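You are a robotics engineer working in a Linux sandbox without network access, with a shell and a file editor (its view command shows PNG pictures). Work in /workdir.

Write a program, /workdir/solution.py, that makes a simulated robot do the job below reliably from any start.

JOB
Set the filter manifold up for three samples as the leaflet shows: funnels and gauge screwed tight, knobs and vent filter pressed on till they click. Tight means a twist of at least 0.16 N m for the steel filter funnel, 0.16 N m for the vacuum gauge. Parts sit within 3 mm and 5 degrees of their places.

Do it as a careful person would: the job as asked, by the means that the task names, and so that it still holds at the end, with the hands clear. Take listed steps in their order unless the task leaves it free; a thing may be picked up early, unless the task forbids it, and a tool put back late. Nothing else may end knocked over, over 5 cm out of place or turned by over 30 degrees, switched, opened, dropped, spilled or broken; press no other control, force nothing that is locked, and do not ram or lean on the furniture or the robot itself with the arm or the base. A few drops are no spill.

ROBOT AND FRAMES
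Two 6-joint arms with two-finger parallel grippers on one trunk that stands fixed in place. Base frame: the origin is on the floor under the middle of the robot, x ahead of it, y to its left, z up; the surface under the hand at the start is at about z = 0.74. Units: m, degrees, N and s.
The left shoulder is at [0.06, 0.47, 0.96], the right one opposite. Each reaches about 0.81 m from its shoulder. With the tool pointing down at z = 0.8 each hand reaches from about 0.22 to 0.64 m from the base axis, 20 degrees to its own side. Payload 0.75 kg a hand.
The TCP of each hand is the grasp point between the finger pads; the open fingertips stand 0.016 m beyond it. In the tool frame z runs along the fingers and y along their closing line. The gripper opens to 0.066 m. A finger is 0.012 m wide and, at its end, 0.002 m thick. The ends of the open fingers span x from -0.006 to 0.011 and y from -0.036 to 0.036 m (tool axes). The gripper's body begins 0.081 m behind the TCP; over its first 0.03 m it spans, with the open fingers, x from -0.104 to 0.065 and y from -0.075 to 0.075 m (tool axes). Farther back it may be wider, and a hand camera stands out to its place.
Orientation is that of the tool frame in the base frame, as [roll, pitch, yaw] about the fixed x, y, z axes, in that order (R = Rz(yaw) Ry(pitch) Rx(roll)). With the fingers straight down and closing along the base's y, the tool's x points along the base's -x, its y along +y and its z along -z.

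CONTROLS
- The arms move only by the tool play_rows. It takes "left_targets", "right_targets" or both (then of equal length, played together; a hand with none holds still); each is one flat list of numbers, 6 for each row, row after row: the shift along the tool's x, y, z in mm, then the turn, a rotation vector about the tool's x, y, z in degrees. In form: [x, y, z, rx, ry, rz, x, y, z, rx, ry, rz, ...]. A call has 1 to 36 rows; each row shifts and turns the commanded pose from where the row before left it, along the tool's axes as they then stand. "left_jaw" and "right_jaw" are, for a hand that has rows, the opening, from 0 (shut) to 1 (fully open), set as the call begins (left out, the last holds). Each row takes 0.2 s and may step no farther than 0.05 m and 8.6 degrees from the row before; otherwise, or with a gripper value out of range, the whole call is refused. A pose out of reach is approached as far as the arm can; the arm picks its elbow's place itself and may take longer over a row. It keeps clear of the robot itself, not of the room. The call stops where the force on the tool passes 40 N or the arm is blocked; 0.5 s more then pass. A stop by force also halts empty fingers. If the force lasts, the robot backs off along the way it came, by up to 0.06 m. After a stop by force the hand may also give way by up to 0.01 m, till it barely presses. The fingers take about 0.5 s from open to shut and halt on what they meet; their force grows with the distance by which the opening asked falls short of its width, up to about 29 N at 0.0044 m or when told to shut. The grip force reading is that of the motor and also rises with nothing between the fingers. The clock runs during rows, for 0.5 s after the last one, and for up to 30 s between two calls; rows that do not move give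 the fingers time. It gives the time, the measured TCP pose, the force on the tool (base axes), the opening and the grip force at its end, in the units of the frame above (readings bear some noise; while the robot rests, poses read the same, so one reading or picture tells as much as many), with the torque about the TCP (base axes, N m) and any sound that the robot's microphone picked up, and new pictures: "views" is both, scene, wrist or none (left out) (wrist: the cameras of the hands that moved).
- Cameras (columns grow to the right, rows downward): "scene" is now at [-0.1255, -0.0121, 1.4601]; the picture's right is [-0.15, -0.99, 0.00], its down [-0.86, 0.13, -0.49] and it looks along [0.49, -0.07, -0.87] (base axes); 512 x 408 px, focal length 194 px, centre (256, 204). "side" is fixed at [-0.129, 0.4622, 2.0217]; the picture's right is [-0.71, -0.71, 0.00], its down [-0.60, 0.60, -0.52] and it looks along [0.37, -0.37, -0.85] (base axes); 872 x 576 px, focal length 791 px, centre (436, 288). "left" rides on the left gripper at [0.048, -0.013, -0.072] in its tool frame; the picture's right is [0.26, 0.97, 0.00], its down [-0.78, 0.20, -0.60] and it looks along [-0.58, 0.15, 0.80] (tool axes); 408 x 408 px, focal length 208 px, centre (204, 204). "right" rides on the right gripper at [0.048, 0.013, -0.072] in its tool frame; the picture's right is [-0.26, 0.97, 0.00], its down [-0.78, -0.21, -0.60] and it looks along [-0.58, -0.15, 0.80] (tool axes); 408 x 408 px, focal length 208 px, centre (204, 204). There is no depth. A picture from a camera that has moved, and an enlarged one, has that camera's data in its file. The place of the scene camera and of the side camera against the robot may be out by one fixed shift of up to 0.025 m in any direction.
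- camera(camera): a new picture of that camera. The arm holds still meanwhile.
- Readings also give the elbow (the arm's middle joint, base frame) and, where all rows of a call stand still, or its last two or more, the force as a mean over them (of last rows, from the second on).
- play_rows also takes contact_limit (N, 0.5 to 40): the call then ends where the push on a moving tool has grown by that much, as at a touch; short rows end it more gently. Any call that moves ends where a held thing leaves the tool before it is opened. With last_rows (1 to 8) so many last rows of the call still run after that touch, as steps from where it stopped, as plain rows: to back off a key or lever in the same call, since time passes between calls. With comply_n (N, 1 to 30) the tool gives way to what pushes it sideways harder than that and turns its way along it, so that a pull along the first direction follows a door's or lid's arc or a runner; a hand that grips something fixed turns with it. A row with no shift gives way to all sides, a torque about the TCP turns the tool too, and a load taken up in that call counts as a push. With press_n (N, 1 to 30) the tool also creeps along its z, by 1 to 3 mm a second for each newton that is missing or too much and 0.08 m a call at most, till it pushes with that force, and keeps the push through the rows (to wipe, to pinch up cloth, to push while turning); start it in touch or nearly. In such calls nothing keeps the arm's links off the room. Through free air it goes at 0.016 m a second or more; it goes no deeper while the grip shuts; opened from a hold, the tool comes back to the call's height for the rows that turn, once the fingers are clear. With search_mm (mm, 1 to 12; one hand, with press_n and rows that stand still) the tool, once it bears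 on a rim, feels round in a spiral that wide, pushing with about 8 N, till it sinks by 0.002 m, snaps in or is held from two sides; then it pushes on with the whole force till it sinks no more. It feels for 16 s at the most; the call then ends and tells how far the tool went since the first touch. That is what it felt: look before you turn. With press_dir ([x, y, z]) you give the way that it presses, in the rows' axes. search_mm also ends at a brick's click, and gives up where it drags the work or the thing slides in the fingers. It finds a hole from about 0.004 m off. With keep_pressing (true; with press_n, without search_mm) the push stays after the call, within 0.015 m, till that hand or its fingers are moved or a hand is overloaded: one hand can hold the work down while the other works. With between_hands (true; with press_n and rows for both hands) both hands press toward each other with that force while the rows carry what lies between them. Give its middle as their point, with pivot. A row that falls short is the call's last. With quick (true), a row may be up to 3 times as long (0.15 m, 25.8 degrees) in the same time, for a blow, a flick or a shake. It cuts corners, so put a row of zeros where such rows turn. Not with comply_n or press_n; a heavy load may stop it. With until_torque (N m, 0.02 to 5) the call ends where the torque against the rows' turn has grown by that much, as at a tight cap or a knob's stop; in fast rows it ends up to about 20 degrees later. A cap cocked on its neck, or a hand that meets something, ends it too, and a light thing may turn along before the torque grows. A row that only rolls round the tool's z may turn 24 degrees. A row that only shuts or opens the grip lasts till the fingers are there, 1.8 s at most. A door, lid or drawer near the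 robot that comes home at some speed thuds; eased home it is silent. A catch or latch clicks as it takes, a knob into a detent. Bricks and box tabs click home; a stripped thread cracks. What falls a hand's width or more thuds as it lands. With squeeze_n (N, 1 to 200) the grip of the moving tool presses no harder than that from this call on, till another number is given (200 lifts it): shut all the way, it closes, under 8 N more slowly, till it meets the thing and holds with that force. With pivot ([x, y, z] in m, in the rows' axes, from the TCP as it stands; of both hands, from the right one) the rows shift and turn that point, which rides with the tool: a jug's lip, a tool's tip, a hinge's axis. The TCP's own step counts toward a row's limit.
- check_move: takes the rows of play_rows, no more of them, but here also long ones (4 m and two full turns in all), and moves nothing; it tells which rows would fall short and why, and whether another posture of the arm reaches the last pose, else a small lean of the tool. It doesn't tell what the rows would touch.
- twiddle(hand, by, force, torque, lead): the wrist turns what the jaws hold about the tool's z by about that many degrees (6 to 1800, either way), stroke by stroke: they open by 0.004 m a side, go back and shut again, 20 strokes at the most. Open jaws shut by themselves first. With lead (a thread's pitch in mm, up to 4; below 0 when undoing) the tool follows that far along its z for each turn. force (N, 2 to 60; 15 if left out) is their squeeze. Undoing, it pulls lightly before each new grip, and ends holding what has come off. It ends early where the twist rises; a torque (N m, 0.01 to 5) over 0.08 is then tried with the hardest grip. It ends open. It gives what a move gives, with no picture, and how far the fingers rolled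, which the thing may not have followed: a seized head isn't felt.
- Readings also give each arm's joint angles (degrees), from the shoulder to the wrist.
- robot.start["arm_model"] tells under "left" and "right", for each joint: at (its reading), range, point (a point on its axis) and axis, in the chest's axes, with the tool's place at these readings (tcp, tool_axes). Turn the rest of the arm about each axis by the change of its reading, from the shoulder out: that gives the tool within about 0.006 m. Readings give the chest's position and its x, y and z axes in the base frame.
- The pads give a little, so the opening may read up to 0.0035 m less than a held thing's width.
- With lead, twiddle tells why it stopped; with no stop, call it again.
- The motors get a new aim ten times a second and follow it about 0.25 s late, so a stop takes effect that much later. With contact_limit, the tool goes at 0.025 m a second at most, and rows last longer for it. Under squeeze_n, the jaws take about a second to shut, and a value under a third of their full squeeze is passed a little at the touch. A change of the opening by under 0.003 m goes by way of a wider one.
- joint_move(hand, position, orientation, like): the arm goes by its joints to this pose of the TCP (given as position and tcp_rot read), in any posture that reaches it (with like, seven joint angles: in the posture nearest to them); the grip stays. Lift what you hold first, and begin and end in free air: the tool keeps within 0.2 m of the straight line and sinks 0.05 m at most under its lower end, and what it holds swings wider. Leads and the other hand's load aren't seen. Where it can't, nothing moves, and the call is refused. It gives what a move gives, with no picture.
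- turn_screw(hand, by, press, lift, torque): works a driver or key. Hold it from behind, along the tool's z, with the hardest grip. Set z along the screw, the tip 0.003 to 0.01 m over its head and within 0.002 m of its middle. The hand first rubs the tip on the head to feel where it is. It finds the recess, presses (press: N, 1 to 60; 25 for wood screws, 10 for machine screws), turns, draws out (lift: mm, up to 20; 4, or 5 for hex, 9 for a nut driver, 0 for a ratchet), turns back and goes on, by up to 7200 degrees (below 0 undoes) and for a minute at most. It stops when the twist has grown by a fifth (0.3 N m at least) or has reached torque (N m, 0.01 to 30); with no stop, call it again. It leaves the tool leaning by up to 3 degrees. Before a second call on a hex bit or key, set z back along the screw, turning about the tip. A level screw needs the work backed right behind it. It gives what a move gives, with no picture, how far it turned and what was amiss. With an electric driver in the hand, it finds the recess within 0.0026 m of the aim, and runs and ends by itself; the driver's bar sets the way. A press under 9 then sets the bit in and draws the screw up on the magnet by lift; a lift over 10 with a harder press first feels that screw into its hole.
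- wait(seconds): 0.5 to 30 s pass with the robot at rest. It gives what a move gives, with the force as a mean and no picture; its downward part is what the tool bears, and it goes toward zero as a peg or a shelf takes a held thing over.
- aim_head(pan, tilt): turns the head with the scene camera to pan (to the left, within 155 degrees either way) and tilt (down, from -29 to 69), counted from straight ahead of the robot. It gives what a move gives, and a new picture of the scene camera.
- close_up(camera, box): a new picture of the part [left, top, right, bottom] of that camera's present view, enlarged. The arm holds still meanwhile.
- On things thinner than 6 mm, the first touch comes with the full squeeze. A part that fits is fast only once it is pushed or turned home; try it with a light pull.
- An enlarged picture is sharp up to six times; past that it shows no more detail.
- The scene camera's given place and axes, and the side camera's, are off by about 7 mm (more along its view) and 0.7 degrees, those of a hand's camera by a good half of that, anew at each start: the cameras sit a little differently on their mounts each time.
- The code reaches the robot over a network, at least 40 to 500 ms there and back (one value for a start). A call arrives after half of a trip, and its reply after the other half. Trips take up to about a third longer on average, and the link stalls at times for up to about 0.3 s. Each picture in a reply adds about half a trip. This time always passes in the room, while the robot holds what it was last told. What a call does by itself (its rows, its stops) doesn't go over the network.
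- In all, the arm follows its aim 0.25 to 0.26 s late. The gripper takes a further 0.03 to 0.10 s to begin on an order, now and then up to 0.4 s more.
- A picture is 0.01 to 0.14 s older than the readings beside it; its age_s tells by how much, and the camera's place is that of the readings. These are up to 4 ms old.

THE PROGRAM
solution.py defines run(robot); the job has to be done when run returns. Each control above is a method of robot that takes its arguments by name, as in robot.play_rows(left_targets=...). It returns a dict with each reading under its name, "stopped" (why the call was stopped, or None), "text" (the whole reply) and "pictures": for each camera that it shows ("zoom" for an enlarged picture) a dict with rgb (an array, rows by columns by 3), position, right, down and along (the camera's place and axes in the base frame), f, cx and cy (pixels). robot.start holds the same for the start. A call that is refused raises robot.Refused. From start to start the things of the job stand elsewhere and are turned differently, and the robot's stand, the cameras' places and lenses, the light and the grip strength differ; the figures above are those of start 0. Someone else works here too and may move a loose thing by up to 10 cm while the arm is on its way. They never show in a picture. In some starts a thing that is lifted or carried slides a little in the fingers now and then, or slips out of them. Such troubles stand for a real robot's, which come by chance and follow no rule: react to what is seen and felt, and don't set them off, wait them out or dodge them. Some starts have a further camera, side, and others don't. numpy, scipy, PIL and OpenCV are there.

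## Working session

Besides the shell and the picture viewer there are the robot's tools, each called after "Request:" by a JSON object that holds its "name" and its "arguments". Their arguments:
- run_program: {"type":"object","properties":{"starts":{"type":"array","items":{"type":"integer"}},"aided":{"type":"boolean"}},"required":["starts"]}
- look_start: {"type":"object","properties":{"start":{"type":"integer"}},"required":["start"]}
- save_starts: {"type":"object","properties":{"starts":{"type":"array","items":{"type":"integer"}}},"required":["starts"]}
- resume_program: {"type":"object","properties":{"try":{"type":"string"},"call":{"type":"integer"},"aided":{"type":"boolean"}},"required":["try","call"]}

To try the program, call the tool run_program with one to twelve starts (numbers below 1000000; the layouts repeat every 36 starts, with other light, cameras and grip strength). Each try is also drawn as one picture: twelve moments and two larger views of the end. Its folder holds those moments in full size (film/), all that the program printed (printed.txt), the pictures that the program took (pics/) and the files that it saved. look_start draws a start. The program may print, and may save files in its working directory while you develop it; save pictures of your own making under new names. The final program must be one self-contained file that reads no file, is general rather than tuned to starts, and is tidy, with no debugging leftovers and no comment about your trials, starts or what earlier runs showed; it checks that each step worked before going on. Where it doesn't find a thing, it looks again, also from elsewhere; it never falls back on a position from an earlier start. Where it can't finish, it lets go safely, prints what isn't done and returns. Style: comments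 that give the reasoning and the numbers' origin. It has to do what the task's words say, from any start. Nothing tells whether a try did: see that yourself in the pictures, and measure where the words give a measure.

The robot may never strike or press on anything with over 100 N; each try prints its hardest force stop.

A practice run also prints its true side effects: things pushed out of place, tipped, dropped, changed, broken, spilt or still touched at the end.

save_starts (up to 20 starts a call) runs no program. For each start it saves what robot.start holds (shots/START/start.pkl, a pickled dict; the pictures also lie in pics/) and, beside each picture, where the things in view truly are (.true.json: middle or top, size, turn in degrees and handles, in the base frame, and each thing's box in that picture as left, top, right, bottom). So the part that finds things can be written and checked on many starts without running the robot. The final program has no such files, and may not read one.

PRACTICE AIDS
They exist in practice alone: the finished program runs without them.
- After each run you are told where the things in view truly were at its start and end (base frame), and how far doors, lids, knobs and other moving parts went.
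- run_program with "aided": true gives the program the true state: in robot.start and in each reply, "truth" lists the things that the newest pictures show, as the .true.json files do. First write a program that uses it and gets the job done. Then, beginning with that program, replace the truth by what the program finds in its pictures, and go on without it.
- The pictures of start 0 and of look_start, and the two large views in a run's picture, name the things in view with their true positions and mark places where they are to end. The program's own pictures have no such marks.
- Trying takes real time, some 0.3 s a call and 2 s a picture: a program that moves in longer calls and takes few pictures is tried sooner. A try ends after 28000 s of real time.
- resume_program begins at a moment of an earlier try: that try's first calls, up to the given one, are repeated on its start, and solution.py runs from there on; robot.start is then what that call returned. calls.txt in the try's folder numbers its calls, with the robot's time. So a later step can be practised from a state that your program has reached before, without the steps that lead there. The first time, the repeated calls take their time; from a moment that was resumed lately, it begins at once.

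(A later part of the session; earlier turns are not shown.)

Request:
{"name": "run_program", "arguments": {"starts": [1020,1021,1022,1023,1024,1025,1026,1027,1028,1029,1030,1031]}}

```text
start 1020: the program ran to its end; ended at 1585 s after 655 calls; force stops 0; side effects: none; picture: runs/036_start1020/film.png
truly, at the start (base frame, m): steel filter support middle [0.346, -0.1, 0.746], turned -172.0 degrees; green membrane holder middle [0.641, -0.11, 0.745], turned -120.0 degrees; red seal ring middle [0.603, -0.253, 0.745], turned 111.0 degrees; funnel lid middle [0.55, -0.455, 0.753], turned -34.0 degrees; steel filter support middle [0.368, 0.204, 0.746], turned -143.0 degrees; green membrane holder middle [0.382, 0.378, 0.745], turned 28.0 degrees; red seal ring middle [0.338, -0.18, 0.745], turned 174.0 degrees; funnel lid middle [0.312, -0.446, 0.753], turned 9.0 degrees; steel filter support middle [0.38, 0.131, 0.746], turned 177.0 degrees; green membrane holder middle [0.504, 0.195, 0.745], turned 125.0 degrees; red seal ring middle [0.439, -0.609, 0.745], turned -60.0 degrees; funnel lid middle [0.565, -0.664, 0.753], turned -165.0 degrees; steel filter funnel middle [0.591, 0.136, 0.786], turned -63.0 degrees; yellow valve knob middle [0.63, -0.443, 0.749], turned -25.0 degrees; steel filter funnel middle [0.493, 0.108, 0.786], turned -104.0 degrees; yellow valve knob middle [0.623, -0.329, 0.749], turned 65.0 degrees
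truly, at the end (base frame, m): steel filter support middle [0.485, -0.055, 0.813], turned -158.0 degrees; green membrane holder middle [0.485, -0.245, 0.821], turned -73.0 degrees; red seal ring middle [0.486, -0.245, 0.828], turned -115.0 degrees; funnel lid middle [0.485, -0.054, 0.897], turned -20.0 degrees; green membrane holder middle [0.486, -0.054, 0.821], turned -17.0 degrees; red seal ring middle [0.485, -0.055, 0.828], turned -172.0 degrees; funnel lid middle [0.485, -0.15, 0.897], turned 7.0 degrees; steel filter support middle [0.485, -0.244, 0.813], turned -125.0 degrees; red seal ring middle [0.485, -0.15, 0.828], turned -31.0 degrees; funnel lid middle [0.485, -0.245, 0.897], turned -137.0 degrees; steel filter funnel middle [0.485, -0.245, 0.844], turned -49.0 degrees; yellow valve knob middle [0.429, -0.055, 0.789], turned 153.0 degrees; steel filter funnel middle [0.485, -0.055, 0.844], turned -74.0 degrees; yellow valve knob middle [0.429, -0.15, 0.789], turned 109.0 degrees; steel filter funnel middle [0.485, -0.15, 0.844], turned 13.0 degrees; yellow valve knob middle [0.429, -0.245, 0.789], turned -80.0 degrees
Setback: the filter support is not where it was.
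Setback: the membrane holder does not sit right.
The manifold is set up for three samples.

start 1021: the program ran to its end; ended at 1363 s after 574 calls; force stops 0; side effects: none; picture: runs/036_start1021/film.png
truly, at the start (base frame, m): steel filter support middle [0.491, 0.099, 0.746], turned 5.0 degrees; green membrane holder middle [0.23, -0.194, 0.745], turned 14.0 degrees; red seal ring middle [0.442, -0.691, 0.745], turned 3.0 degrees; funnel lid middle [0.327, -0.718, 0.753], turned -10.0 degrees; steel filter support middle [0.255, 0.063, 0.746], turned -71.0 degrees; green membrane holder middle [0.384, 0.184, 0.745], turned -100.0 degrees; red seal ring middle [0.397, -0.819, 0.745], turned 80.0 degrees; funnel lid middle [0.397, -0.594, 0.753], turned 143.0 degrees; steel filter support middle [0.415, 0.285, 0.746], turned -133.0 degrees; green membrane holder middle [0.267, 0.171, 0.745], turned -35.0 degrees; red seal ring middle [0.503, -0.377, 0.745], turned 24.0 degrees; funnel lid middle [0.501, -0.798, 0.753], turned -70.0 degrees; steel filter funnel middle [0.578, 0.015, 0.786], turned -103.0 degrees; yellow valve knob middle [0.234, -0.477, 0.749], turned 115.0 degrees; steel filter funnel middle [0.582, 0.131, 0.786], turned 60.0 degrees; yellow valve knob middle [0.511, -0.643, 0.749], turned 108.0 degrees
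truly, at the end (base frame, m): steel filter support middle [0.385, -0.345, 0.813], turned -55.0 degrees; green membrane holder middle [0.385, -0.154, 0.821], turned -91.0 degrees; red seal ring middle [0.385, -0.155, 0.828], turned 93.0 degrees; funnel lid middle [0.385, -0.155, 0.897], turned 35.0 degrees; steel filter support middle [0.386, -0.155, 0.813], turned 169.0 degrees; green membrane holder middle [0.385, -0.249, 0.821], turned 152.0 degrees; red seal ring middle [0.385, -0.249, 0.828], turned 125.0 degrees; funnel lid middle [0.386, -0.345, 0.897], turned 158.0 degrees; steel filter support middle [0.385, -0.25, 0.813], turned 92.0 degrees; green membrane holder middle [0.385, -0.345, 0.821], turned -109.0 degrees; red seal ring middle [0.385, -0.346, 0.828], turned 150.0 degrees; funnel lid middle [0.386, -0.25, 0.897], turned -25.0 degrees; steel filter funnel middle [0.385, -0.345, 0.844], turned -88.0 degrees; yellow valve knob middle [0.329, -0.345, 0.789], turned -66.0 degrees; steel filter funnel middle [0.385, -0.25, 0.844], turned 15.0 degrees; yellow valve knob middle [0.329, -0.155, 0.789], turned -57.0 degrees
The manifold is set up for three samples.

start 1022: the program ran to its end; ended at 1452 s after 554 calls; force stops 0; side effects: none; picture: runs/036_start1022/film.png
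truly, at the start (base frame, m): steel filter support middle [0.357, 0.067, 0.746], turned 152.0 degrees; green membrane holder middle [0.305, 0.311, 0.745], turned -85.0 degrees; red seal ring middle [0.297, -0.672, 0.745], turned -30.0 degrees; funnel lid middle [0.498, -0.562, 0.753], turned -22.0 degrees; steel filter support middle [0.315, -0.088, 0.746], turned 21.0 degrees; green membrane holder middle [0.581, 0.217, 0.745], turned -23.0 degrees; red seal ring middle [0.417, -0.731, 0.745], turned -122.0 degrees; funnel lid middle [0.559, -0.393, 0.753], turned -57.0 degrees; steel filter support middle [0.368, 0.153, 0.746], turned -154.0 degrees; green membrane holder middle [0.493, 0.231, 0.745], turned -62.0 degrees; red seal ring middle [0.386, -0.616, 0.745], turned -32.0 degrees; funnel lid middle [0.595, -0.602, 0.753], turned -65.0 degrees; steel filter funnel middle [0.465, 0.134, 0.786], turned -115.0 degrees; yellow valve knob middle [0.357, -0.479, 0.749], turned -16.0 degrees; steel filter funnel middle [0.425, 0.328, 0.786], turned -39.0 degrees; yellow valve knob middle [0.329, -0.41, 0.749], turned 164.0 degrees
truly, at the end (base frame, m): steel filter support middle [0.435, -0.2, 0.813], turned 46.0 degrees; green membrane holder middle [0.436, -0.2, 0.821], turned -55.0 degrees; red seal ring middle [0.435, -0.105, 0.828], turned 75.0 degrees; funnel lid middle [0.435, -0.105, 0.897], turned -7.0 degrees; steel filter support middle [0.435, -0.105, 0.813], turned 96.0 degrees; green membrane holder middle [0.436, -0.105, 0.821], turned -24.0 degrees; red seal ring middle [0.435, -0.294, 0.828], turned 13.0 degrees; funnel lid middle [0.435, -0.295, 0.897], turned 63.0 degrees; steel filter support middle [0.435, -0.294, 0.813], turned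 146.0 degrees; green membrane holder middle [0.435, -0.294, 0.821], turned -137.0 degrees; red seal ring middle [0.435, -0.2, 0.828], turned -3.0 degrees; funnel lid middle [0.435, -0.2, 0.897], turned -50.0 degrees; steel filter funnel middle [0.435, -0.105, 0.844], turned 155.0 degrees; yellow valve knob middle [0.379, -0.105, 0.789], turned 164.0 degrees; steel filter funnel middle [0.435, -0.2, 0.844], turned -99.0 degrees; yellow valve knob middle [0.379, -0.295, 0.789], turned 149.0 degrees
The manifold is set up for three samples.

start 1023: the program ran to its end; ended at 1249 s after 530 calls; force stops 0; side effects: none; picture: runs/036_start1023/film.png
truly, at the start (base frame, m): steel filter support middle [0.3, 0.055, 0.746], turned -141.0 degrees; green membrane holder middle [0.399, 0.04, 0.745], turned 70.0 degrees; red seal ring middle [0.345, -0.767, 0.745], turned 63.0 degrees; funnel lid middle [0.576, -0.32, 0.753], turned -168.0 degrees; steel filter support middle [0.324, -0.128, 0.746], turned 169.0 degrees; green membrane holder middle [0.568, 0.01, 0.745], turned 36.0 degrees; red seal ring middle [0.495, -0.731, 0.745], turned 77.0 degrees; funnel lid middle [0.587, -0.61, 0.753], turned 21.0 degrees; steel filter support middle [0.485, 0.091, 0.746], turned -149.0 degrees; green membrane holder middle [0.578, 0.274, 0.745], turned -68.0 degrees; red seal ring middle [0.339, -0.69, 0.745], turned -82.0 degrees; funnel lid middle [0.381, -0.549, 0.753], turned -109.0 degrees; steel filter funnel middle [0.301, 0.141, 0.786], turned 23.0 degrees; yellow valve knob middle [0.251, -0.474, 0.749], turned 59.0 degrees; steel filter funnel middle [0.298, -0.044, 0.786], turned 57.0 degrees; yellow valve knob middle [0.255,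 -0.139, 0.749], turned 177.0 degrees
truly, at the end (base frame, m): steel filter support middle [0.435, -0.25, 0.813], turned 129.0 degrees; red seal ring middle [0.435, -0.251, 0.828], turned 124.0 degrees; funnel lid middle [0.434, -0.345, 0.897], turned -48.0 degrees; steel filter support middle [0.435, -0.155, 0.813], turned 95.0 degrees; green membrane holder middle [0.436, -0.345, 0.821], turned -145.0 degrees; red seal ring middle [0.435, -0.155, 0.828], turned 167.0 degrees; funnel lid middle [0.435, -0.249, 0.897], turned 36.0 degrees; steel filter support middle [0.435, -0.345, 0.813], turned -88.0 degrees; green membrane holder middle [0.435, -0.25, 0.821], turned -52.0 degrees; red seal ring middle [0.435, -0.345, 0.828], turned 37.0 degrees; funnel lid middle [0.435, -0.155, 0.897], turned -94.0 degrees; steel filter funnel middle [0.435, -0.345, 0.844], turned 39.0 degrees; yellow valve knob middle [0.379, -0.25, 0.789], turned -151.0 degrees; steel filter funnel middle [0.435, -0.155, 0.844], turned -3.0 degrees; yellow valve knob middle [0.379, -0.345, 0.789], turned 27.0 degrees; steel filter funnel middle [0.435, -0.25, 0.844], turned -108.0 degrees
The manifold is set up for three samples.

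start 1024: the program ran to its end; ended at 1445 s after 580 calls; force stops 0; side effects: none; picture: runs/036_start1024/film.png
truly, at the start (base frame, m): steel filter support middle [0.383, 0.228, 0.746], turned -75.0 degrees; green membrane holder middle [0.504, 0.181, 0.745], turned 162.0 degrees; red seal ring middle [0.55, -0.241, 0.745], turned -129.0 degrees; funnel lid middle [0.465, -0.584, 0.753], turned 176.0 degrees; steel filter support middle [0.514, 0.106, 0.746], turned 34.0 degrees; green membrane holder middle [0.518, 0.259, 0.745], turned 86.0 degrees; red seal ring middle [0.323, -0.629, 0.745], turned -154.0 degrees; funnel lid middle [0.564, -0.734, 0.753], turned 14.0 degrees; steel filter support middle [0.315, -0.12, 0.746], turned -156.0 degrees; green membrane holder middle [0.288, 0.097, 0.745], turned 172.0 degrees; red seal ring middle [0.645, -0.437, 0.745], turned -137.0 degrees; funnel lid middle [0.373, -0.524, 0.753], turned 66.0 degrees; steel filter funnel middle [0.563, 0.017, 0.786], turned -97.0 degrees; yellow valve knob middle [0.407, -0.758, 0.749], turned 164.0 degrees; steel filter funnel middle [0.374, 0.351, 0.786], turned -120.0 degrees; yellow valve knob middle [0.293, -0.373, 0.749], turned 45.0 degrees
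truly, at the end (base frame, m): green membrane holder middle [0.435, -0.199, 0.821], turned 13.0 degrees; red seal ring middle [0.435, -0.2, 0.828], turned -77.0 degrees; funnel lid middle [0.435, -0.105, 0.897], turned -169.0 degrees; steel filter support middle [0.435, -0.295, 0.813], turned 19.0 degrees; green membrane holder middle [0.435, -0.295, 0.821], turned 41.0 degrees; red seal ring middle [0.435, -0.105, 0.828], turned -64.0 degrees; funnel lid middle [0.435, -0.2, 0.897], turned 44.0 degrees; steel filter support middle [0.434, -0.105, 0.813], turned -96.0 degrees; green membrane holder middle [0.434, -0.105, 0.821], turned 141.0 degrees; red seal ring middle [0.435, -0.295, 0.828], turned -151.0 degrees; funnel lid middle [0.434, -0.295, 0.897], turned 66.0 degrees; steel filter funnel middle [0.435, -0.295, 0.844], turned -128.0 degrees; yellow valve knob middle [0.379, -0.2, 0.789], turned -166.0 degrees; steel filter funnel middle [0.435, -0.105, 0.844], turned 135.0 degrees; yellow valve knob middle [0.379, -0.295, 0.789], turned -45.0 degrees; steel filter funnel middle [0.435, -0.2, 0.844], turned -27.0 degrees
Setback: the funnel is not where it was.
The manifold is set up for three samples.

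start 1025: the program ran to its end; ended at 1380 s after 556 calls; force stops 0; side effects: none; picture: runs/036_start1025/film.png
truly, at the start (base frame, m): steel filter support middle [0.367, -0.166, 0.746], turned 44.0 degrees; green membrane holder middle [0.48, 0.012, 0.745], turned 179.0 degrees; red seal ring middle [0.496, -0.641, 0.745], turned -17.0 degrees; funnel lid middle [0.61, -0.596, 0.753], turned 77.0 degrees; steel filter support middle [0.439, 0.21, 0.746], turned 120.0 degrees; green membrane holder middle [0.577, 0.146, 0.745], turned -100.0 degrees; red seal ring middle [0.316, -0.725, 0.745], turned 58.0 degrees; funnel lid middle [0.317, -0.633, 0.753], turned 128.0 degrees; steel filter support middle [0.4, 0.067, 0.746], turned 89.0 degrees; green membrane holder middle [0.321, -0.006, 0.745], turned 116.0 degrees; red seal ring middle [0.465, -0.81, 0.745], turned -33.0 degrees; funnel lid middle [0.377, -0.54, 0.753], turned 154.0 degrees; steel filter funnel middle [0.484, 0.113, 0.786], turned -23.0 degrees; yellow valve knob middle [0.586, -0.524, 0.749], turned -8.0 degrees; steel filter funnel middle [0.613, -0.106, 0.786], turned 13.0 degrees; yellow valve knob middle [0.498, -0.555, 0.749], turned 111.0 degrees
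truly, at the end (base frame, m): steel filter support middle [0.485, -0.155, 0.813], turned -88.0 degrees; green membrane holder middle [0.485, -0.345, 0.821], turned 60.0 degrees; red seal ring middle [0.485, -0.25, 0.828], turned 14.0 degrees; funnel lid middle [0.485, -0.155, 0.897], turned 93.0 degrees; steel filter support middle [0.485, -0.345, 0.813], turned 15.0 degrees; green membrane holder middle [0.485, -0.25, 0.821], turned -114.0 degrees; red seal ring middle [0.485, -0.345, 0.828], turned -167.0 degrees; funnel lid middle [0.485, -0.345, 0.897], turned 158.0 degrees; steel filter support middle [0.485, -0.25, 0.813], turned 15.0 degrees; green membrane holder middle [0.485, -0.155, 0.821], turned 116.0 degrees; red seal ring middle [0.484, -0.155, 0.828], turned 73.0 degrees; funnel lid middle [0.485, -0.25, 0.897], turned 170.0 degrees; steel filter funnel middle [0.485, -0.25, 0.844], turned -68.0 degrees; yellow valve knob middle [0.429, -0.345, 0.789], turned 52.0 degrees; steel filter funnel middle [0.485, -0.345, 0.844], turned 44.0 degrees; yellow valve knob middle [0.429, -0.25, 0.789], turned 111.0 degrees
Setback: the filter support is not where it was.
The manifold is set up for three samples.

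start 1026: the program ran to its end; ended at 1502 s after 584 calls; force stops 0; side effects: none; picture: runs/036_start1026/film.png
truly, at the start (base frame, m): steel filter support middle [0.381, 0.311, 0.746], turned 17.0 degrees; green membrane holder middle [0.384, 0.217, 0.745], turned 117.0 degrees; red seal ring middle [0.602, -0.233, 0.745], turned -162.0 degrees; funnel lid middle [0.464, -0.764, 0.753], turned -169.0 degrees; steel filter support middle [0.264, 0.102, 0.746], turned 161.0 degrees; green membrane holder middle [0.324, -0.017, 0.745], turned -87.0 degrees; red seal ring middle [0.562, -0.326, 0.745], turned -146.0 degrees; funnel lid middle [0.374, -0.645, 0.753], turned 91.0 degrees; steel filter support middle [0.268, 0.191, 0.746], turned -94.0 degrees; green membrane holder middle [0.561, 0.138, 0.745], turned -169.0 degrees; red seal ring middle [0.471, -0.48, 0.745], turned -102.0 degrees; funnel lid middle [0.66, -0.546, 0.753], turned -8.0 degrees; steel filter funnel middle [0.474, 0.158, 0.786], turned 2.0 degrees; yellow valve knob middle [0.464, -0.672, 0.749], turned -97.0 degrees; steel filter funnel middle [0.345, 0.131, 0.786], turned -98.0 degrees; yellow valve knob middle [0.328, -0.247, 0.749], turned 30.0 degrees
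truly, at the end (base frame, m): steel filter support middle [0.435, -0.104, 0.813], turned -75.0 degrees; green membrane holder middle [0.436, -0.2, 0.821], turned 57.0 degrees; red seal ring middle [0.435, -0.295, 0.828], turned 168.0 degrees; funnel lid middle [0.435, -0.105, 0.897], turned -139.0 degrees; steel filter support middle [0.435, -0.295, 0.813], turned -5.0 degrees; green membrane holder middle [0.436, -0.105, 0.821], turned -57.0 degrees; red seal ring middle [0.435, -0.105, 0.828], turned -145.0 degrees; funnel lid middle [0.435, -0.2, 0.897], turned 119.0 degrees; steel filter support middle [0.436, -0.2, 0.813], turned -65.0 degrees; green membrane holder middle [0.435, -0.295, 0.821], turned -63.0 degrees; red seal ring middle [0.435, -0.199, 0.828], turned -42.0 degrees; funnel lid middle [0.435, -0.294, 0.897], turned -8.0 degrees; steel filter funnel middle [0.435, -0.2, 0.844], turned -28.0 degrees; yellow valve knob middle [0.379, -0.105, 0.789], turned 83.0 degrees; steel filter funnel middle [0.435, -0.105, 0.844], turned -176.0 degrees; yellow valve knob middle [0.379, -0.295, 0.789], turned 15.0 degrees
Setback: the valve knob is not where it was.
Setback: the right hand was stopped: stopped in row 11 (right hand): the held thing left the tool; the commanded pose is now the measured one.
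The manifold is set up for three samples.

start 1027: the program ran to its end; ended at 1354 s after 547 calls; force stops 0; side effects: none; picture: runs/036_start1027/film.png
truly, at the start (base frame, m): steel filter support middle [0.464, 0.132, 0.746], turned 69.0 degrees; green membrane holder middle [0.612, -0.293, 0.745], turned 142.0 degrees; red seal ring middle [0.595, -0.52, 0.745], turned 40.0 degrees; funnel lid middle [0.515, -0.806, 0.753], turned -107.0 degrees; steel filter support middle [0.528, 0.212, 0.746], turned -135.0 degrees; green membrane holder middle [0.622, -0.04, 0.745], turned 93.0 degrees; red seal ring middle [0.538, -0.635, 0.745], turned -112.0 degrees; funnel lid middle [0.329, -0.674, 0.753], turned 126.0 degrees; steel filter support middle [0.425, 0.009, 0.746], turned 168.0 degrees; green membrane holder middle [0.693, 0.213, 0.745], turned -109.0 degrees; red seal ring middle [0.396, -0.761, 0.745], turned 170.0 degrees; funnel lid middle [0.7, -0.617, 0.753], turned 163.0 degrees; steel filter funnel middle [0.522, 0.05, 0.786], turned -4.0 degrees; yellow valve knob middle [0.324, -0.522, 0.749], turned -172.0 degrees; steel filter funnel middle [0.32, 0.182, 0.786], turned -150.0 degrees; yellow valve knob middle [0.376, -0.531, 0.749], turned 174.0 degrees
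truly, at the end (base frame, m): steel filter support middle [0.485, -0.345, 0.813], turned 55.0 degrees; green membrane holder middle [0.485, -0.155, 0.821], turned 82.0 degrees; red seal ring middle [0.485, -0.25, 0.828], turned 55.0 degrees; funnel lid middle [0.485, -0.25, 0.897], turned -62.0 degrees; steel filter support middle [0.485, -0.25, 0.813], turned 121.0 degrees; green membrane holder middle [0.485, -0.345, 0.821], turned 48.0 degrees; red seal ring middle [0.485, -0.345, 0.828], turned 9.0 degrees; funnel lid middle [0.484, -0.155, 0.897], turned 171.0 degrees; steel filter support middle [0.485, -0.155, 0.813], turned -102.0 degrees; green membrane holder middle [0.486, -0.25, 0.821], turned 101.0 degrees; red seal ring middle [0.485, -0.155, 0.828], turned -84.0 degrees; funnel lid middle [0.485, -0.345, 0.897], turned 163.0 degrees; steel filter funnel middle [0.485, -0.25, 0.844], turned -34.0 degrees; yellow valve knob middle [0.429, -0.155, 0.789], turned 24.0 degrees; steel filter funnel middle [0.485, -0.155, 0.844], turned 135.0 degrees; yellow valve knob middle [0.429, -0.25, 0.789], turned -171.0 degrees
The manifold is set up for three samples.

start 1028: the program ran to its end; ended at 1604 s after 665 calls; force stops 0; side effects: none; picture: runs/036_start1028/film.png
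truly, at the start (base frame, m): steel filter support middle [0.276, 0.327, 0.746], turned 64.0 degrees; green membrane holder middle [0.452, 0.432, 0.745], turned -124.0 degrees; red seal ring middle [0.601, -0.385, 0.745], turned 81.0 degrees; funnel lid middle [0.465, -0.391, 0.753], turned 155.0 degrees; steel filter support middle [0.319, -0.14, 0.746], turned 44.0 degrees; green membrane holder middle [0.557, 0.088, 0.745], turned 19.0 degrees; red seal ring middle [0.382, -0.56, 0.745], turned -38.0 degrees; funnel lid middle [0.303, -0.406, 0.753], turned 9.0 degrees; steel filter support middle [0.288, 0.051, 0.746], turned -12.0 degrees; green membrane holder middle [0.493, 0.186, 0.745], turned 20.0 degrees; red seal ring middle [0.504, -0.505, 0.745], turned 153.0 degrees; funnel lid middle [0.641, -0.548, 0.753], turned 151.0 degrees; steel filter funnel middle [0.671, 0.203, 0.786], turned 40.0 degrees; yellow valve knob middle [0.562, -0.248, 0.749], turned 162.0 degrees; steel filter funnel middle [0.378, 0.207, 0.786], turned 55.0 degrees; yellow valve knob middle [0.575, -0.663, 0.749], turned 149.0 degrees
truly, at the end (base frame, m): steel filter support middle [0.434, -0.195, 0.813], turned -150.0 degrees; green membrane holder middle [0.435, -0.005, 0.821], turned 160.0 degrees; red seal ring middle [0.434, -0.194, 0.828], turned 44.0 degrees; funnel lid middle [0.435, -0.006, 0.897], turned 169.0 degrees; steel filter support middle [0.434, -0.1, 0.813], turned 29.0 degrees; green membrane holder middle [0.435, -0.194, 0.821], turned 19.0 degrees; red seal ring middle [0.434, -0.1, 0.828], turned -23.0 degrees; funnel lid middle [0.435, -0.1, 0.897], turned -9.0 degrees; steel filter support middle [0.435, -0.005, 0.813], turned -58.0 degrees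; green membrane holder middle [0.435, -0.1, 0.821], turned -6.0 degrees; red seal ring middle [0.435, -0.005, 0.828], turned -135.0 degrees; funnel lid middle [0.434, -0.195, 0.897], turned 151.0 degrees; steel filter funnel middle [0.435, -0.195, 0.844], turned 24.0 degrees; yellow valve knob middle [0.379, -0.195, 0.789], turned 117.0 degrees; steel filter funnel middle [0.435, -0.1, 0.844], turned -34.0 degrees; yellow valve knob middle [0.379, -0.005, 0.789], turned -46.0 degrees
Setback: the valve knob is not where it was.
Setback: the left hand was stopped: stopped in row 12 (left hand): the held thing left the tool; the commanded pose is now the measured one.
Setback: the filter support is not seen on its seat.
Setback: the left hand was stopped: stopped in row 11 (left hand): the held thing left the tool; the commanded pose is now the measured one.
The manifold is set up for three samples.

start 1029: the program ran to its end; ended at 1245 s after 546 calls; force stops 0; side effects: none; picture: runs/036_start1029/film.png
truly, at the start (base frame, m): steel filter support middle [0.279, -0.002, 0.746], turned -105.0 degrees; green membrane holder middle [0.58, -0.153, 0.745], turned -131.0 degrees; red seal ring middle [0.317, -0.232, 0.745], turned 72.0 degrees; funnel lid middle [0.283, -0.473, 0.753], turned 27.0 degrees; steel filter support middle [0.276, 0.141, 0.746], turned -105.0 degrees; green membrane holder middle [0.378, 0.116, 0.745], turned -14.0 degrees; red seal ring middle [0.296, -0.695, 0.745], turned -145.0 degrees; funnel lid middle [0.527, -0.536, 0.753], turned -13.0 degrees; steel filter support middle [0.312, 0.231, 0.746], turned -97.0 degrees; green membrane holder middle [0.451, 0.371, 0.745], turned -17.0 degrees;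 red seal ring middle [0.446, -0.745, 0.745], turned 101.0 degrees; funnel lid middle [0.294, -0.575, 0.753], turned 68.0 degrees; steel filter funnel middle [0.566, -0.253, 0.786], turned 86.0 degrees; yellow valve knob middle [0.509, -0.599, 0.749], turned 98.0 degrees; steel filter funnel middle [0.388, 0.231, 0.786], turned 84.0 degrees; yellow valve knob middle [0.543, -0.397, 0.749], turned -80.0 degrees
truly, at the end (base frame, m): steel filter support middle [0.436, -0.105, 0.813], turned -90.0 degrees; green membrane holder middle [0.435, -0.295, 0.821], turned -130.0 degrees; red seal ring middle [0.435, -0.295, 0.828], turned 87.0 degrees; funnel lid middle [0.435, -0.295, 0.897], turned 27.0 degrees; steel filter support middle [0.436, -0.2, 0.813], turned 135.0 degrees; green membrane holder middle [0.436, -0.104, 0.821], turned -29.0 degrees; red seal ring middle [0.435, -0.104, 0.828], turned -40.0 degrees; funnel lid middle [0.436, -0.2, 0.897], turned 3.0 degrees; steel filter support middle [0.435, -0.295, 0.813], turned 123.0 degrees; green membrane holder middle [0.435, -0.2, 0.821], turned -171.0 degrees; red seal ring middle [0.435, -0.2, 0.828], turned 146.0 degrees; funnel lid middle [0.435, -0.105, 0.897], turned 98.0 degrees; steel filter funnel middle [0.435, -0.105, 0.844], turned 26.0 degrees; yellow valve knob middle [0.379, -0.2, 0.789], turned -157.0 degrees; steel filter funnel middle [0.435, -0.2, 0.844], turned 48.0 degrees; yellow valve knob middle [0.379, -0.295, 0.789], turned -64.0 degrees
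Setback: the right hand was stopped: stopped in row 16 (right hand): the held thing left the tool; the commanded pose is now the measured one.
The manifold is set up for three samples.

start 1030: the program ran to its end; ended at 940 s after 271 calls; force stops 0; side effects: none; picture: runs/036_start1030/film.png
truly, at the start (base frame, m): steel filter support middle [0.568, -0.059, 0.746], turned 47.0 degrees; green membrane holder middle [0.281, -0.075, 0.745], turned 127.0 degrees; red seal ring middle [0.291, -0.26, 0.745], turned -176.0 degrees; funnel lid middle [0.466, -0.547, 0.753], turned -95.0 degrees; steel filter support middle [0.304, 0.124, 0.746], turned -70.0 degrees; green membrane holder middle [0.402, 0.32, 0.745], turned -165.0 degrees; red seal ring middle [0.375, -0.476, 0.745], turned 104.0 degrees; funnel lid middle [0.318, -0.639, 0.753], turned -179.0 degrees; steel filter support middle [0.322, 0.21, 0.746], turned -111.0 degrees; green membrane holder middle [0.397, 0.172, 0.745], turned 65.0 degrees; red seal ring middle [0.305, -0.462, 0.745], turned 92.0 degrees; funnel lid middle [0.606, -0.626, 0.753], turned 71.0 degrees; steel filter funnel middle [0.405, 0.053, 0.786], turned -9.0 degrees; yellow valve knob middle [0.306, -0.394, 0.749], turned 109.0 degrees; steel filter funnel middle [0.527, 0.159, 0.786], turned 82.0 degrees; yellow valve knob middle [0.349, -0.56, 0.749], turned 159.0 degrees
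truly, at the end (base frame, m): steel filter support middle [0.568, -0.059, 0.746], turned 47.0 degrees; green membrane holder middle [0.281, -0.075, 0.745], turned 127.0 degrees; red seal ring middle [0.291, -0.26, 0.745], turned -176.0 degrees; funnel lid middle [0.466, -0.547, 0.753], turned -95.0 degrees; steel filter support middle [0.304, 0.124, 0.746], turned -70.0 degrees; green membrane holder middle [0.402, 0.32, 0.745], turned -165.0 degrees; red seal ring middle [0.375, -0.476, 0.745], turned 104.0 degrees; funnel lid middle [0.318, -0.639, 0.753], turned -179.0 degrees; steel filter support middle [0.322, 0.21, 0.746], turned -111.0 degrees; green membrane holder middle [0.397, 0.172, 0.745], turned 65.0 degrees; red seal ring middle [0.305, -0.462, 0.745], turned 92.0 degrees; funnel lid middle [0.606, -0.626, 0.753], turned 71.0 degrees; steel filter funnel middle [0.405, 0.053, 0.786], turned -9.0 degrees; yellow valve knob middle [0.379, -0.295, 0.789], turned 21.0 degrees; steel filter funnel middle [0.527, 0.159, 0.786], turned 82.0 degrees; yellow valve knob middle [0.379, -0.2, 0.789], turned -83.0 degrees
Setback: the right hand was stopped: stopped in row 12 (right hand): the held thing left the tool; the commanded pose is now the measured one.
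Setback: the vacuum gauge is not where it was.
Setback: no vacuum gauge is in sight and in reach.
Setback: no vacuum gauge is in sight and in reach.
Setback: no vacuum gauge is in sight and in reach.
Setback: no vacuum gauge is in sight and in reach.
Setback: no vacuum gauge is in sight and in reach.
Setback: no vacuum gauge is in sight and in reach.
Giving up: the vacuum gauge could not be fitted.
Not fitted: 1 x vacuum gauge, 1 x vent filter, 3 x filter support, 3 x membrane holder, 3 x seal ring, 3 x funnel, 3 x funnel lid

start 1031: the program ran to its end; ended at 1933 s after 714 calls; force stops 0; side effects: none; picture: runs/036_start1031/film.png
truly, at the start (base frame, m): steel filter support middle [0.521, 0.147, 0.746], turned -162.0 degrees; green membrane holder middle [0.342, 0.042, 0.745], turned -48.0 degrees; red seal ring middle [0.396, -0.498, 0.745], turned 127.0 degrees; funnel lid middle [0.52, -0.603, 0.753], turned 23.0 degrees; steel filter support middle [0.367, 0.337, 0.746], turned -160.0 degrees; green membrane holder middle [0.472, 0.072, 0.745], turned 97.0 degrees; red seal ring middle [0.326, -0.731, 0.745], turned -121.0 degrees; funnel lid middle [0.625, -0.331, 0.753], turned 9.0 degrees; steel filter support middle [0.63, 0.175, 0.746], turned 150.0 degrees; green membrane holder middle [0.521, 0.224, 0.745], turned 53.0 degrees; red seal ring middle [0.691, -0.431, 0.745], turned -177.0 degrees; funnel lid middle [0.621, -0.583, 0.753], turned -41.0 degrees; steel filter funnel middle [0.626, 0.292, 0.786], turned -48.0 degrees; yellow valve knob middle [0.32, -0.578, 0.749], turned -90.0 degrees; steel filter funnel middle [0.335, -0.114, 0.786], turned 102.0 degrees; yellow valve knob middle [0.371, -0.272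, 0.749], turned -84.0 degrees
truly, at the end (base frame, m): steel filter support middle [0.485, -0.2, 0.813], turned -162.0 degrees; green membrane holder middle [0.485, -0.105, 0.821], turned -153.0 degrees; red seal ring middle [0.485, -0.105, 0.828], turned -172.0 degrees; funnel lid middle [0.52, -0.603, 0.753], turned 23.0 degrees; steel filter support middle [0.485, -0.105, 0.813], turned -114.0 degrees; green membrane holder middle [0.485, -0.295, 0.821], turned 71.0 degrees; red seal ring middle [0.486, -0.2, 0.828], turned -76.0 degrees; funnel lid middle [0.625, -0.331, 0.753], turned 9.0 degrees; steel filter support middle [0.485, -0.295, 0.813], turned 16.0 degrees; green membrane holder middle [0.485, -0.2, 0.821], turned -112.0 degrees; red seal ring middle [0.485, -0.296, 0.828], turned -117.0 degrees; funnel lid middle [0.621, -0.583, 0.753], turned -41.0 degrees; steel filter funnel middle [0.485, -0.2, 0.844], turned -109.0 degrees; yellow valve knob middle [0.429, -0.105, 0.789], turned 104.0 degrees; steel filter funnel middle [0.485, -0.105, 0.844], turned 29.0 degrees; yellow valve knob middle [0.429, -0.295, 0.789], turned -68.0 degrees
Setback: the left hand was stopped: stopped in row 10 (left hand): the held thing left the tool; the commanded pose is now the measured one.
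Setback: the left hand was stopped: stopped in row 11 (left hand): the held thing left the tool; the commanded pose is now the measured one.
Setback: no funnel is in sight and in reach.
Setback: no funnel is in sight and in reach.
Setback: no funnel is in sight and in reach.
Setback: no funnel is in sight and in reach.
Setback: no funnel is in sight and in reach.
Setback: no funnel is in sight and in reach.
Giving up: the funnel could not be fitted.
Not fitted: 1 x funnel, 3 x funnel lid
```

View /workdir/runs/036_start1030/film.png

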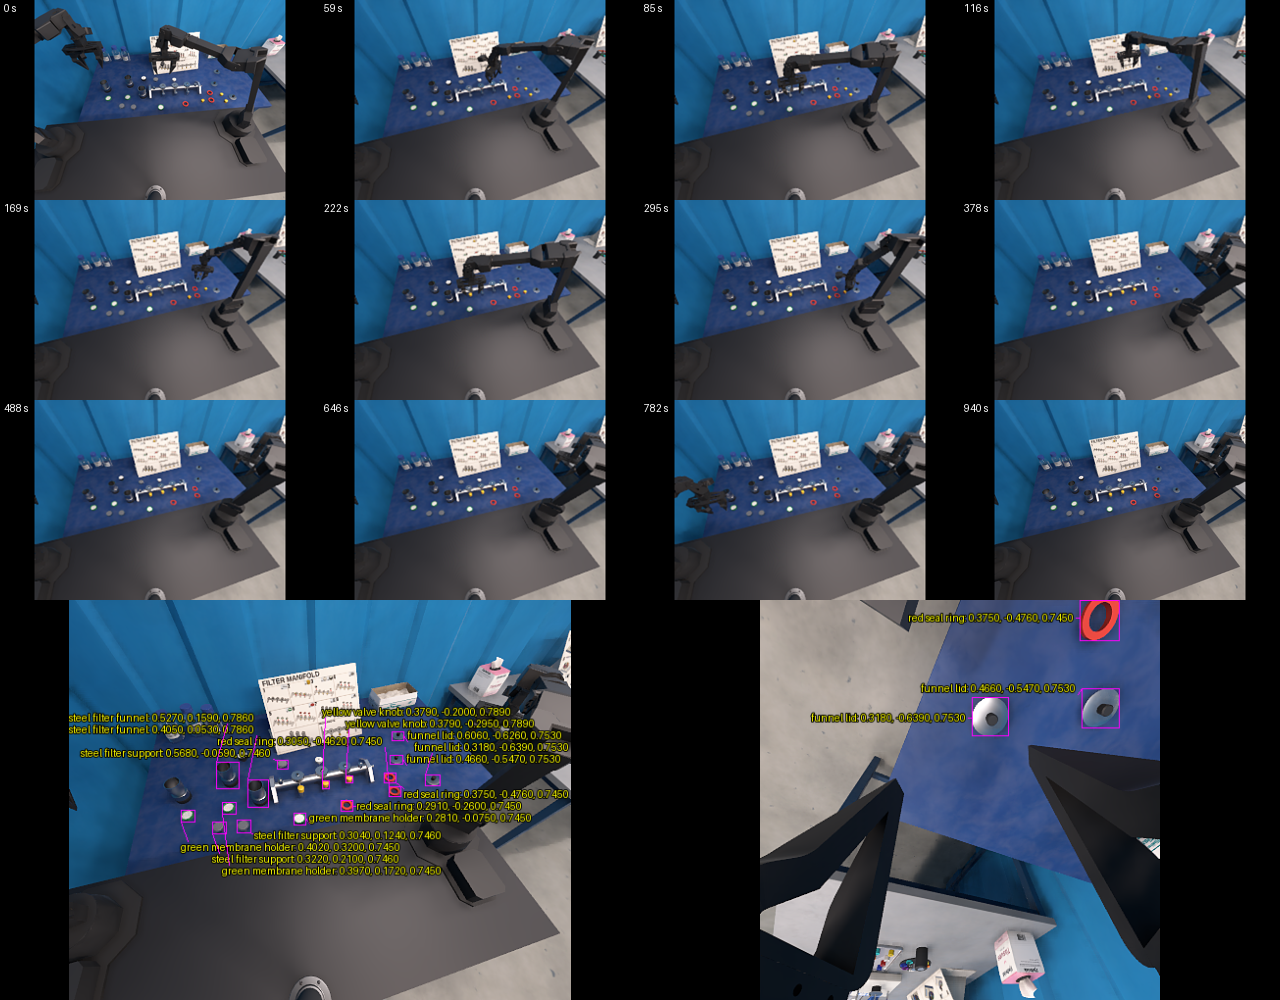

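View /workdir/runs/036_start1031/film.png

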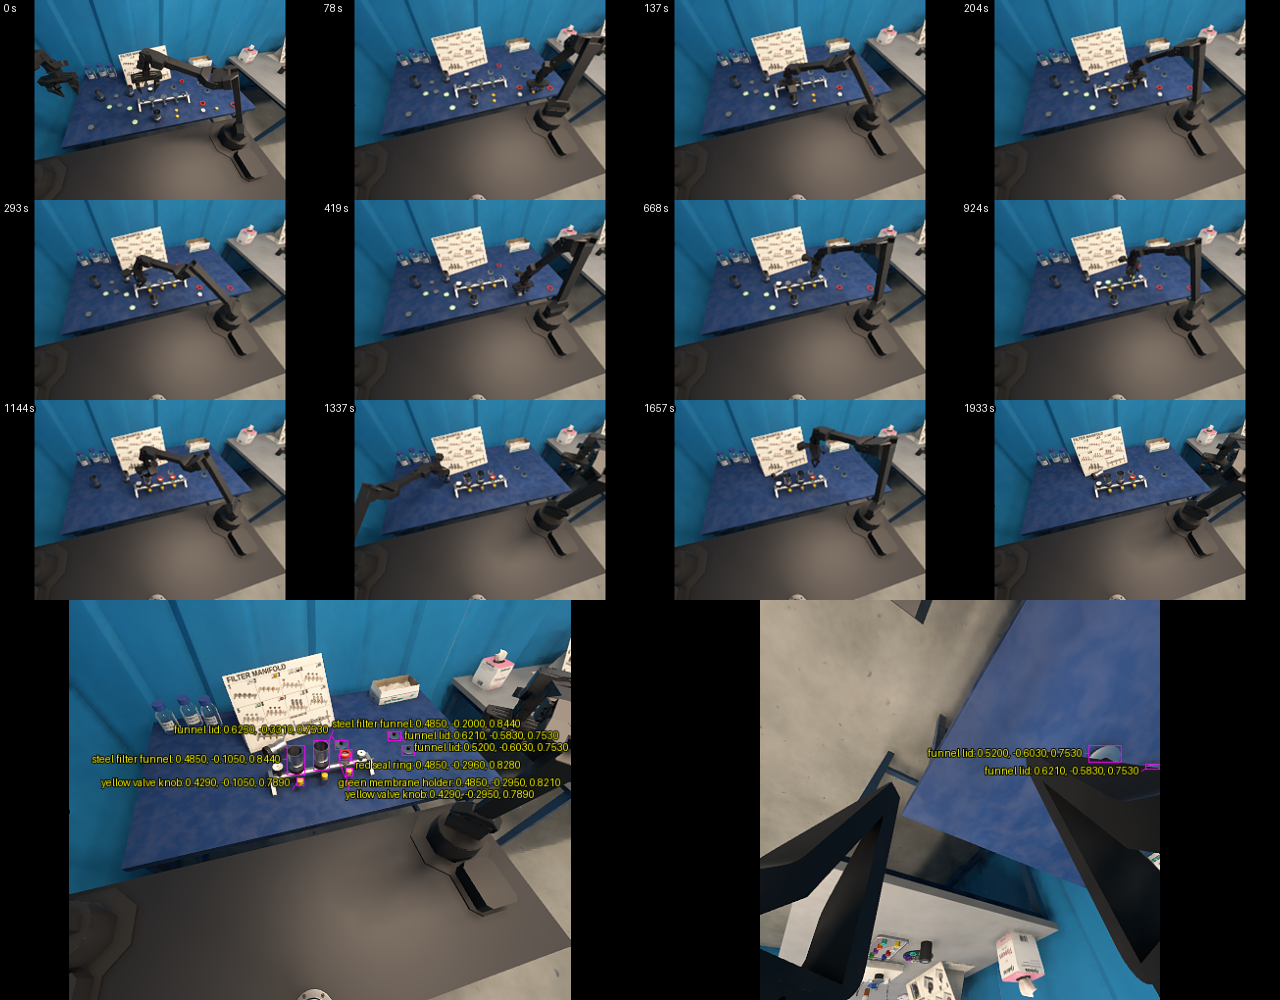

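```bash
cd /workdir; cat build.sh; wc -l src/*; cat p.sh res.sh s.sh; ls runs/036_start1030 runs/036_start1030/film; ls runs/036_start1030/pics | wc -l; ls dev | tr '\n' ' '
```

```text
#!/bin/bash
# ./build.sh dev/eX.py  -> experiment ; ./build.sh -> final
cd /workdir
if [ -n "$1" ]; then cat src/*.py dev/harness.py "$@" > solution.py; else cat src/*.py > solution.py; fi
python -c "import ast;ast.parse(open('solution.py').read())" && (python -m pyflakes solution.py 2>/dev/null; true)
   36 src/00_head.py
   77 src/10_geometry.py
  110 src/20_shapes.py
  202 src/30_vision.py
   95 src/40_things.py
  206 src/45_finding.py
  291 src/50_arm.py
  176 src/60_bench.py
  219 src/65_plan.py
  485 src/70_job.py
   12 src/90_run.py
 1909 total
#!/bin/bash
d=$(ls -d /workdir/runs/${1:-*}* | head -1); grep -v '^$' $d/printed.txt | tr -s ' ' | sed 's/\[ /[/g' | cut -c1-${2:-330}
#!/bin/bash
# ./res.sh runs/017_start45/s0441.pkl  -> solution.py that goes on from that saved state, beginning with a survey
python - "$1" > /tmp/e_res.py <<'PY'
import sys,zlib,base64
print("BLOB=%r"%base64.b64encode(zlib.compress(open(sys.argv[1],'rb').read())).decode())
print('''def experiment(robot):
    job=restore(robot,BLOB);n=len(job.bench.filled)
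    for a in job.arms: a.note(robot.start);a.lose_aim()
    job.prepare=lambda:(job.clear_hands(),job.survey(SEATS[n]))
    old=job.install
    job.install=lambda seat:None if any(seat is s for s in SEATS[:n]) else old(seat)
    try: job.assemble();print('DONE')
    finally: job.clear_hands();_tilted()
''')
PY
./build.sh /tmp/e_res.py
#!/bin/bash
# summary of a batch
for d in /workdir/runs/$1_*; do echo "=== $(basename $d)"; grep -v '^$' $d/printed.txt | tr -s ' ' | sed 's/\[ /[/g' | grep -Ev "fit |PLAN|LOWERED|PRESSED|SCREWED|TIGHT\? True|heard: snap$|${3:-zzzz}" | cut -c1-${2:-230} | head -${4:-25}; done
runs/036_start1030:
calls.txt
film
film.png
pics
printed.txt
solution.py

runs/036_start1030/film:
00_0s.png
01_59s.png
02_85s.png
03_116s.png
04_169s.png
05_222s.png
06_295s.png
07_378s.png
08_488s.png
09_646s.png
10_782s.png
11_940s.png
258
ba.py base0.py base1.py cam.pkl e1.py e10.py e11.py e12.py e13.py e14.py e2.py e3.py e4.py e5.py e6.py e7.py e8.py e9.py fing.pkl harness.py kin.pkl lg.py lib.py looks man.pkl mont.py parts.pkl replay.py routes st.py sub.py surv.pkl t1.py t10.py t11.py t12.py t13.py t14.py t15.py t16.py t17.py t18.py t19.py t2.py t20.py t21.py t22.py t23.py t24.py t25.py t26.py t27.py t28.py t29.py t3.py t30.py t31.py t32.py t33.py t34.py t35.py t36.py t37.py t38.py t39.py t4.py t40.py t41.py t42.py t43.py t44.py t45.py t46.py t47.py t48.py t49.py t5.py t50.py t51.py t52.py t53.py t54.py t55.py t56.py t57.py t58.py t59.py t6.py t60.py t61.py t62.py t63.py t7.py t70.py t71.py t72.py t73.py t74.py t75.py t76.py t77.py t78.py t79.py t8.py t80.py t81.py t82.py t9.py 
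```

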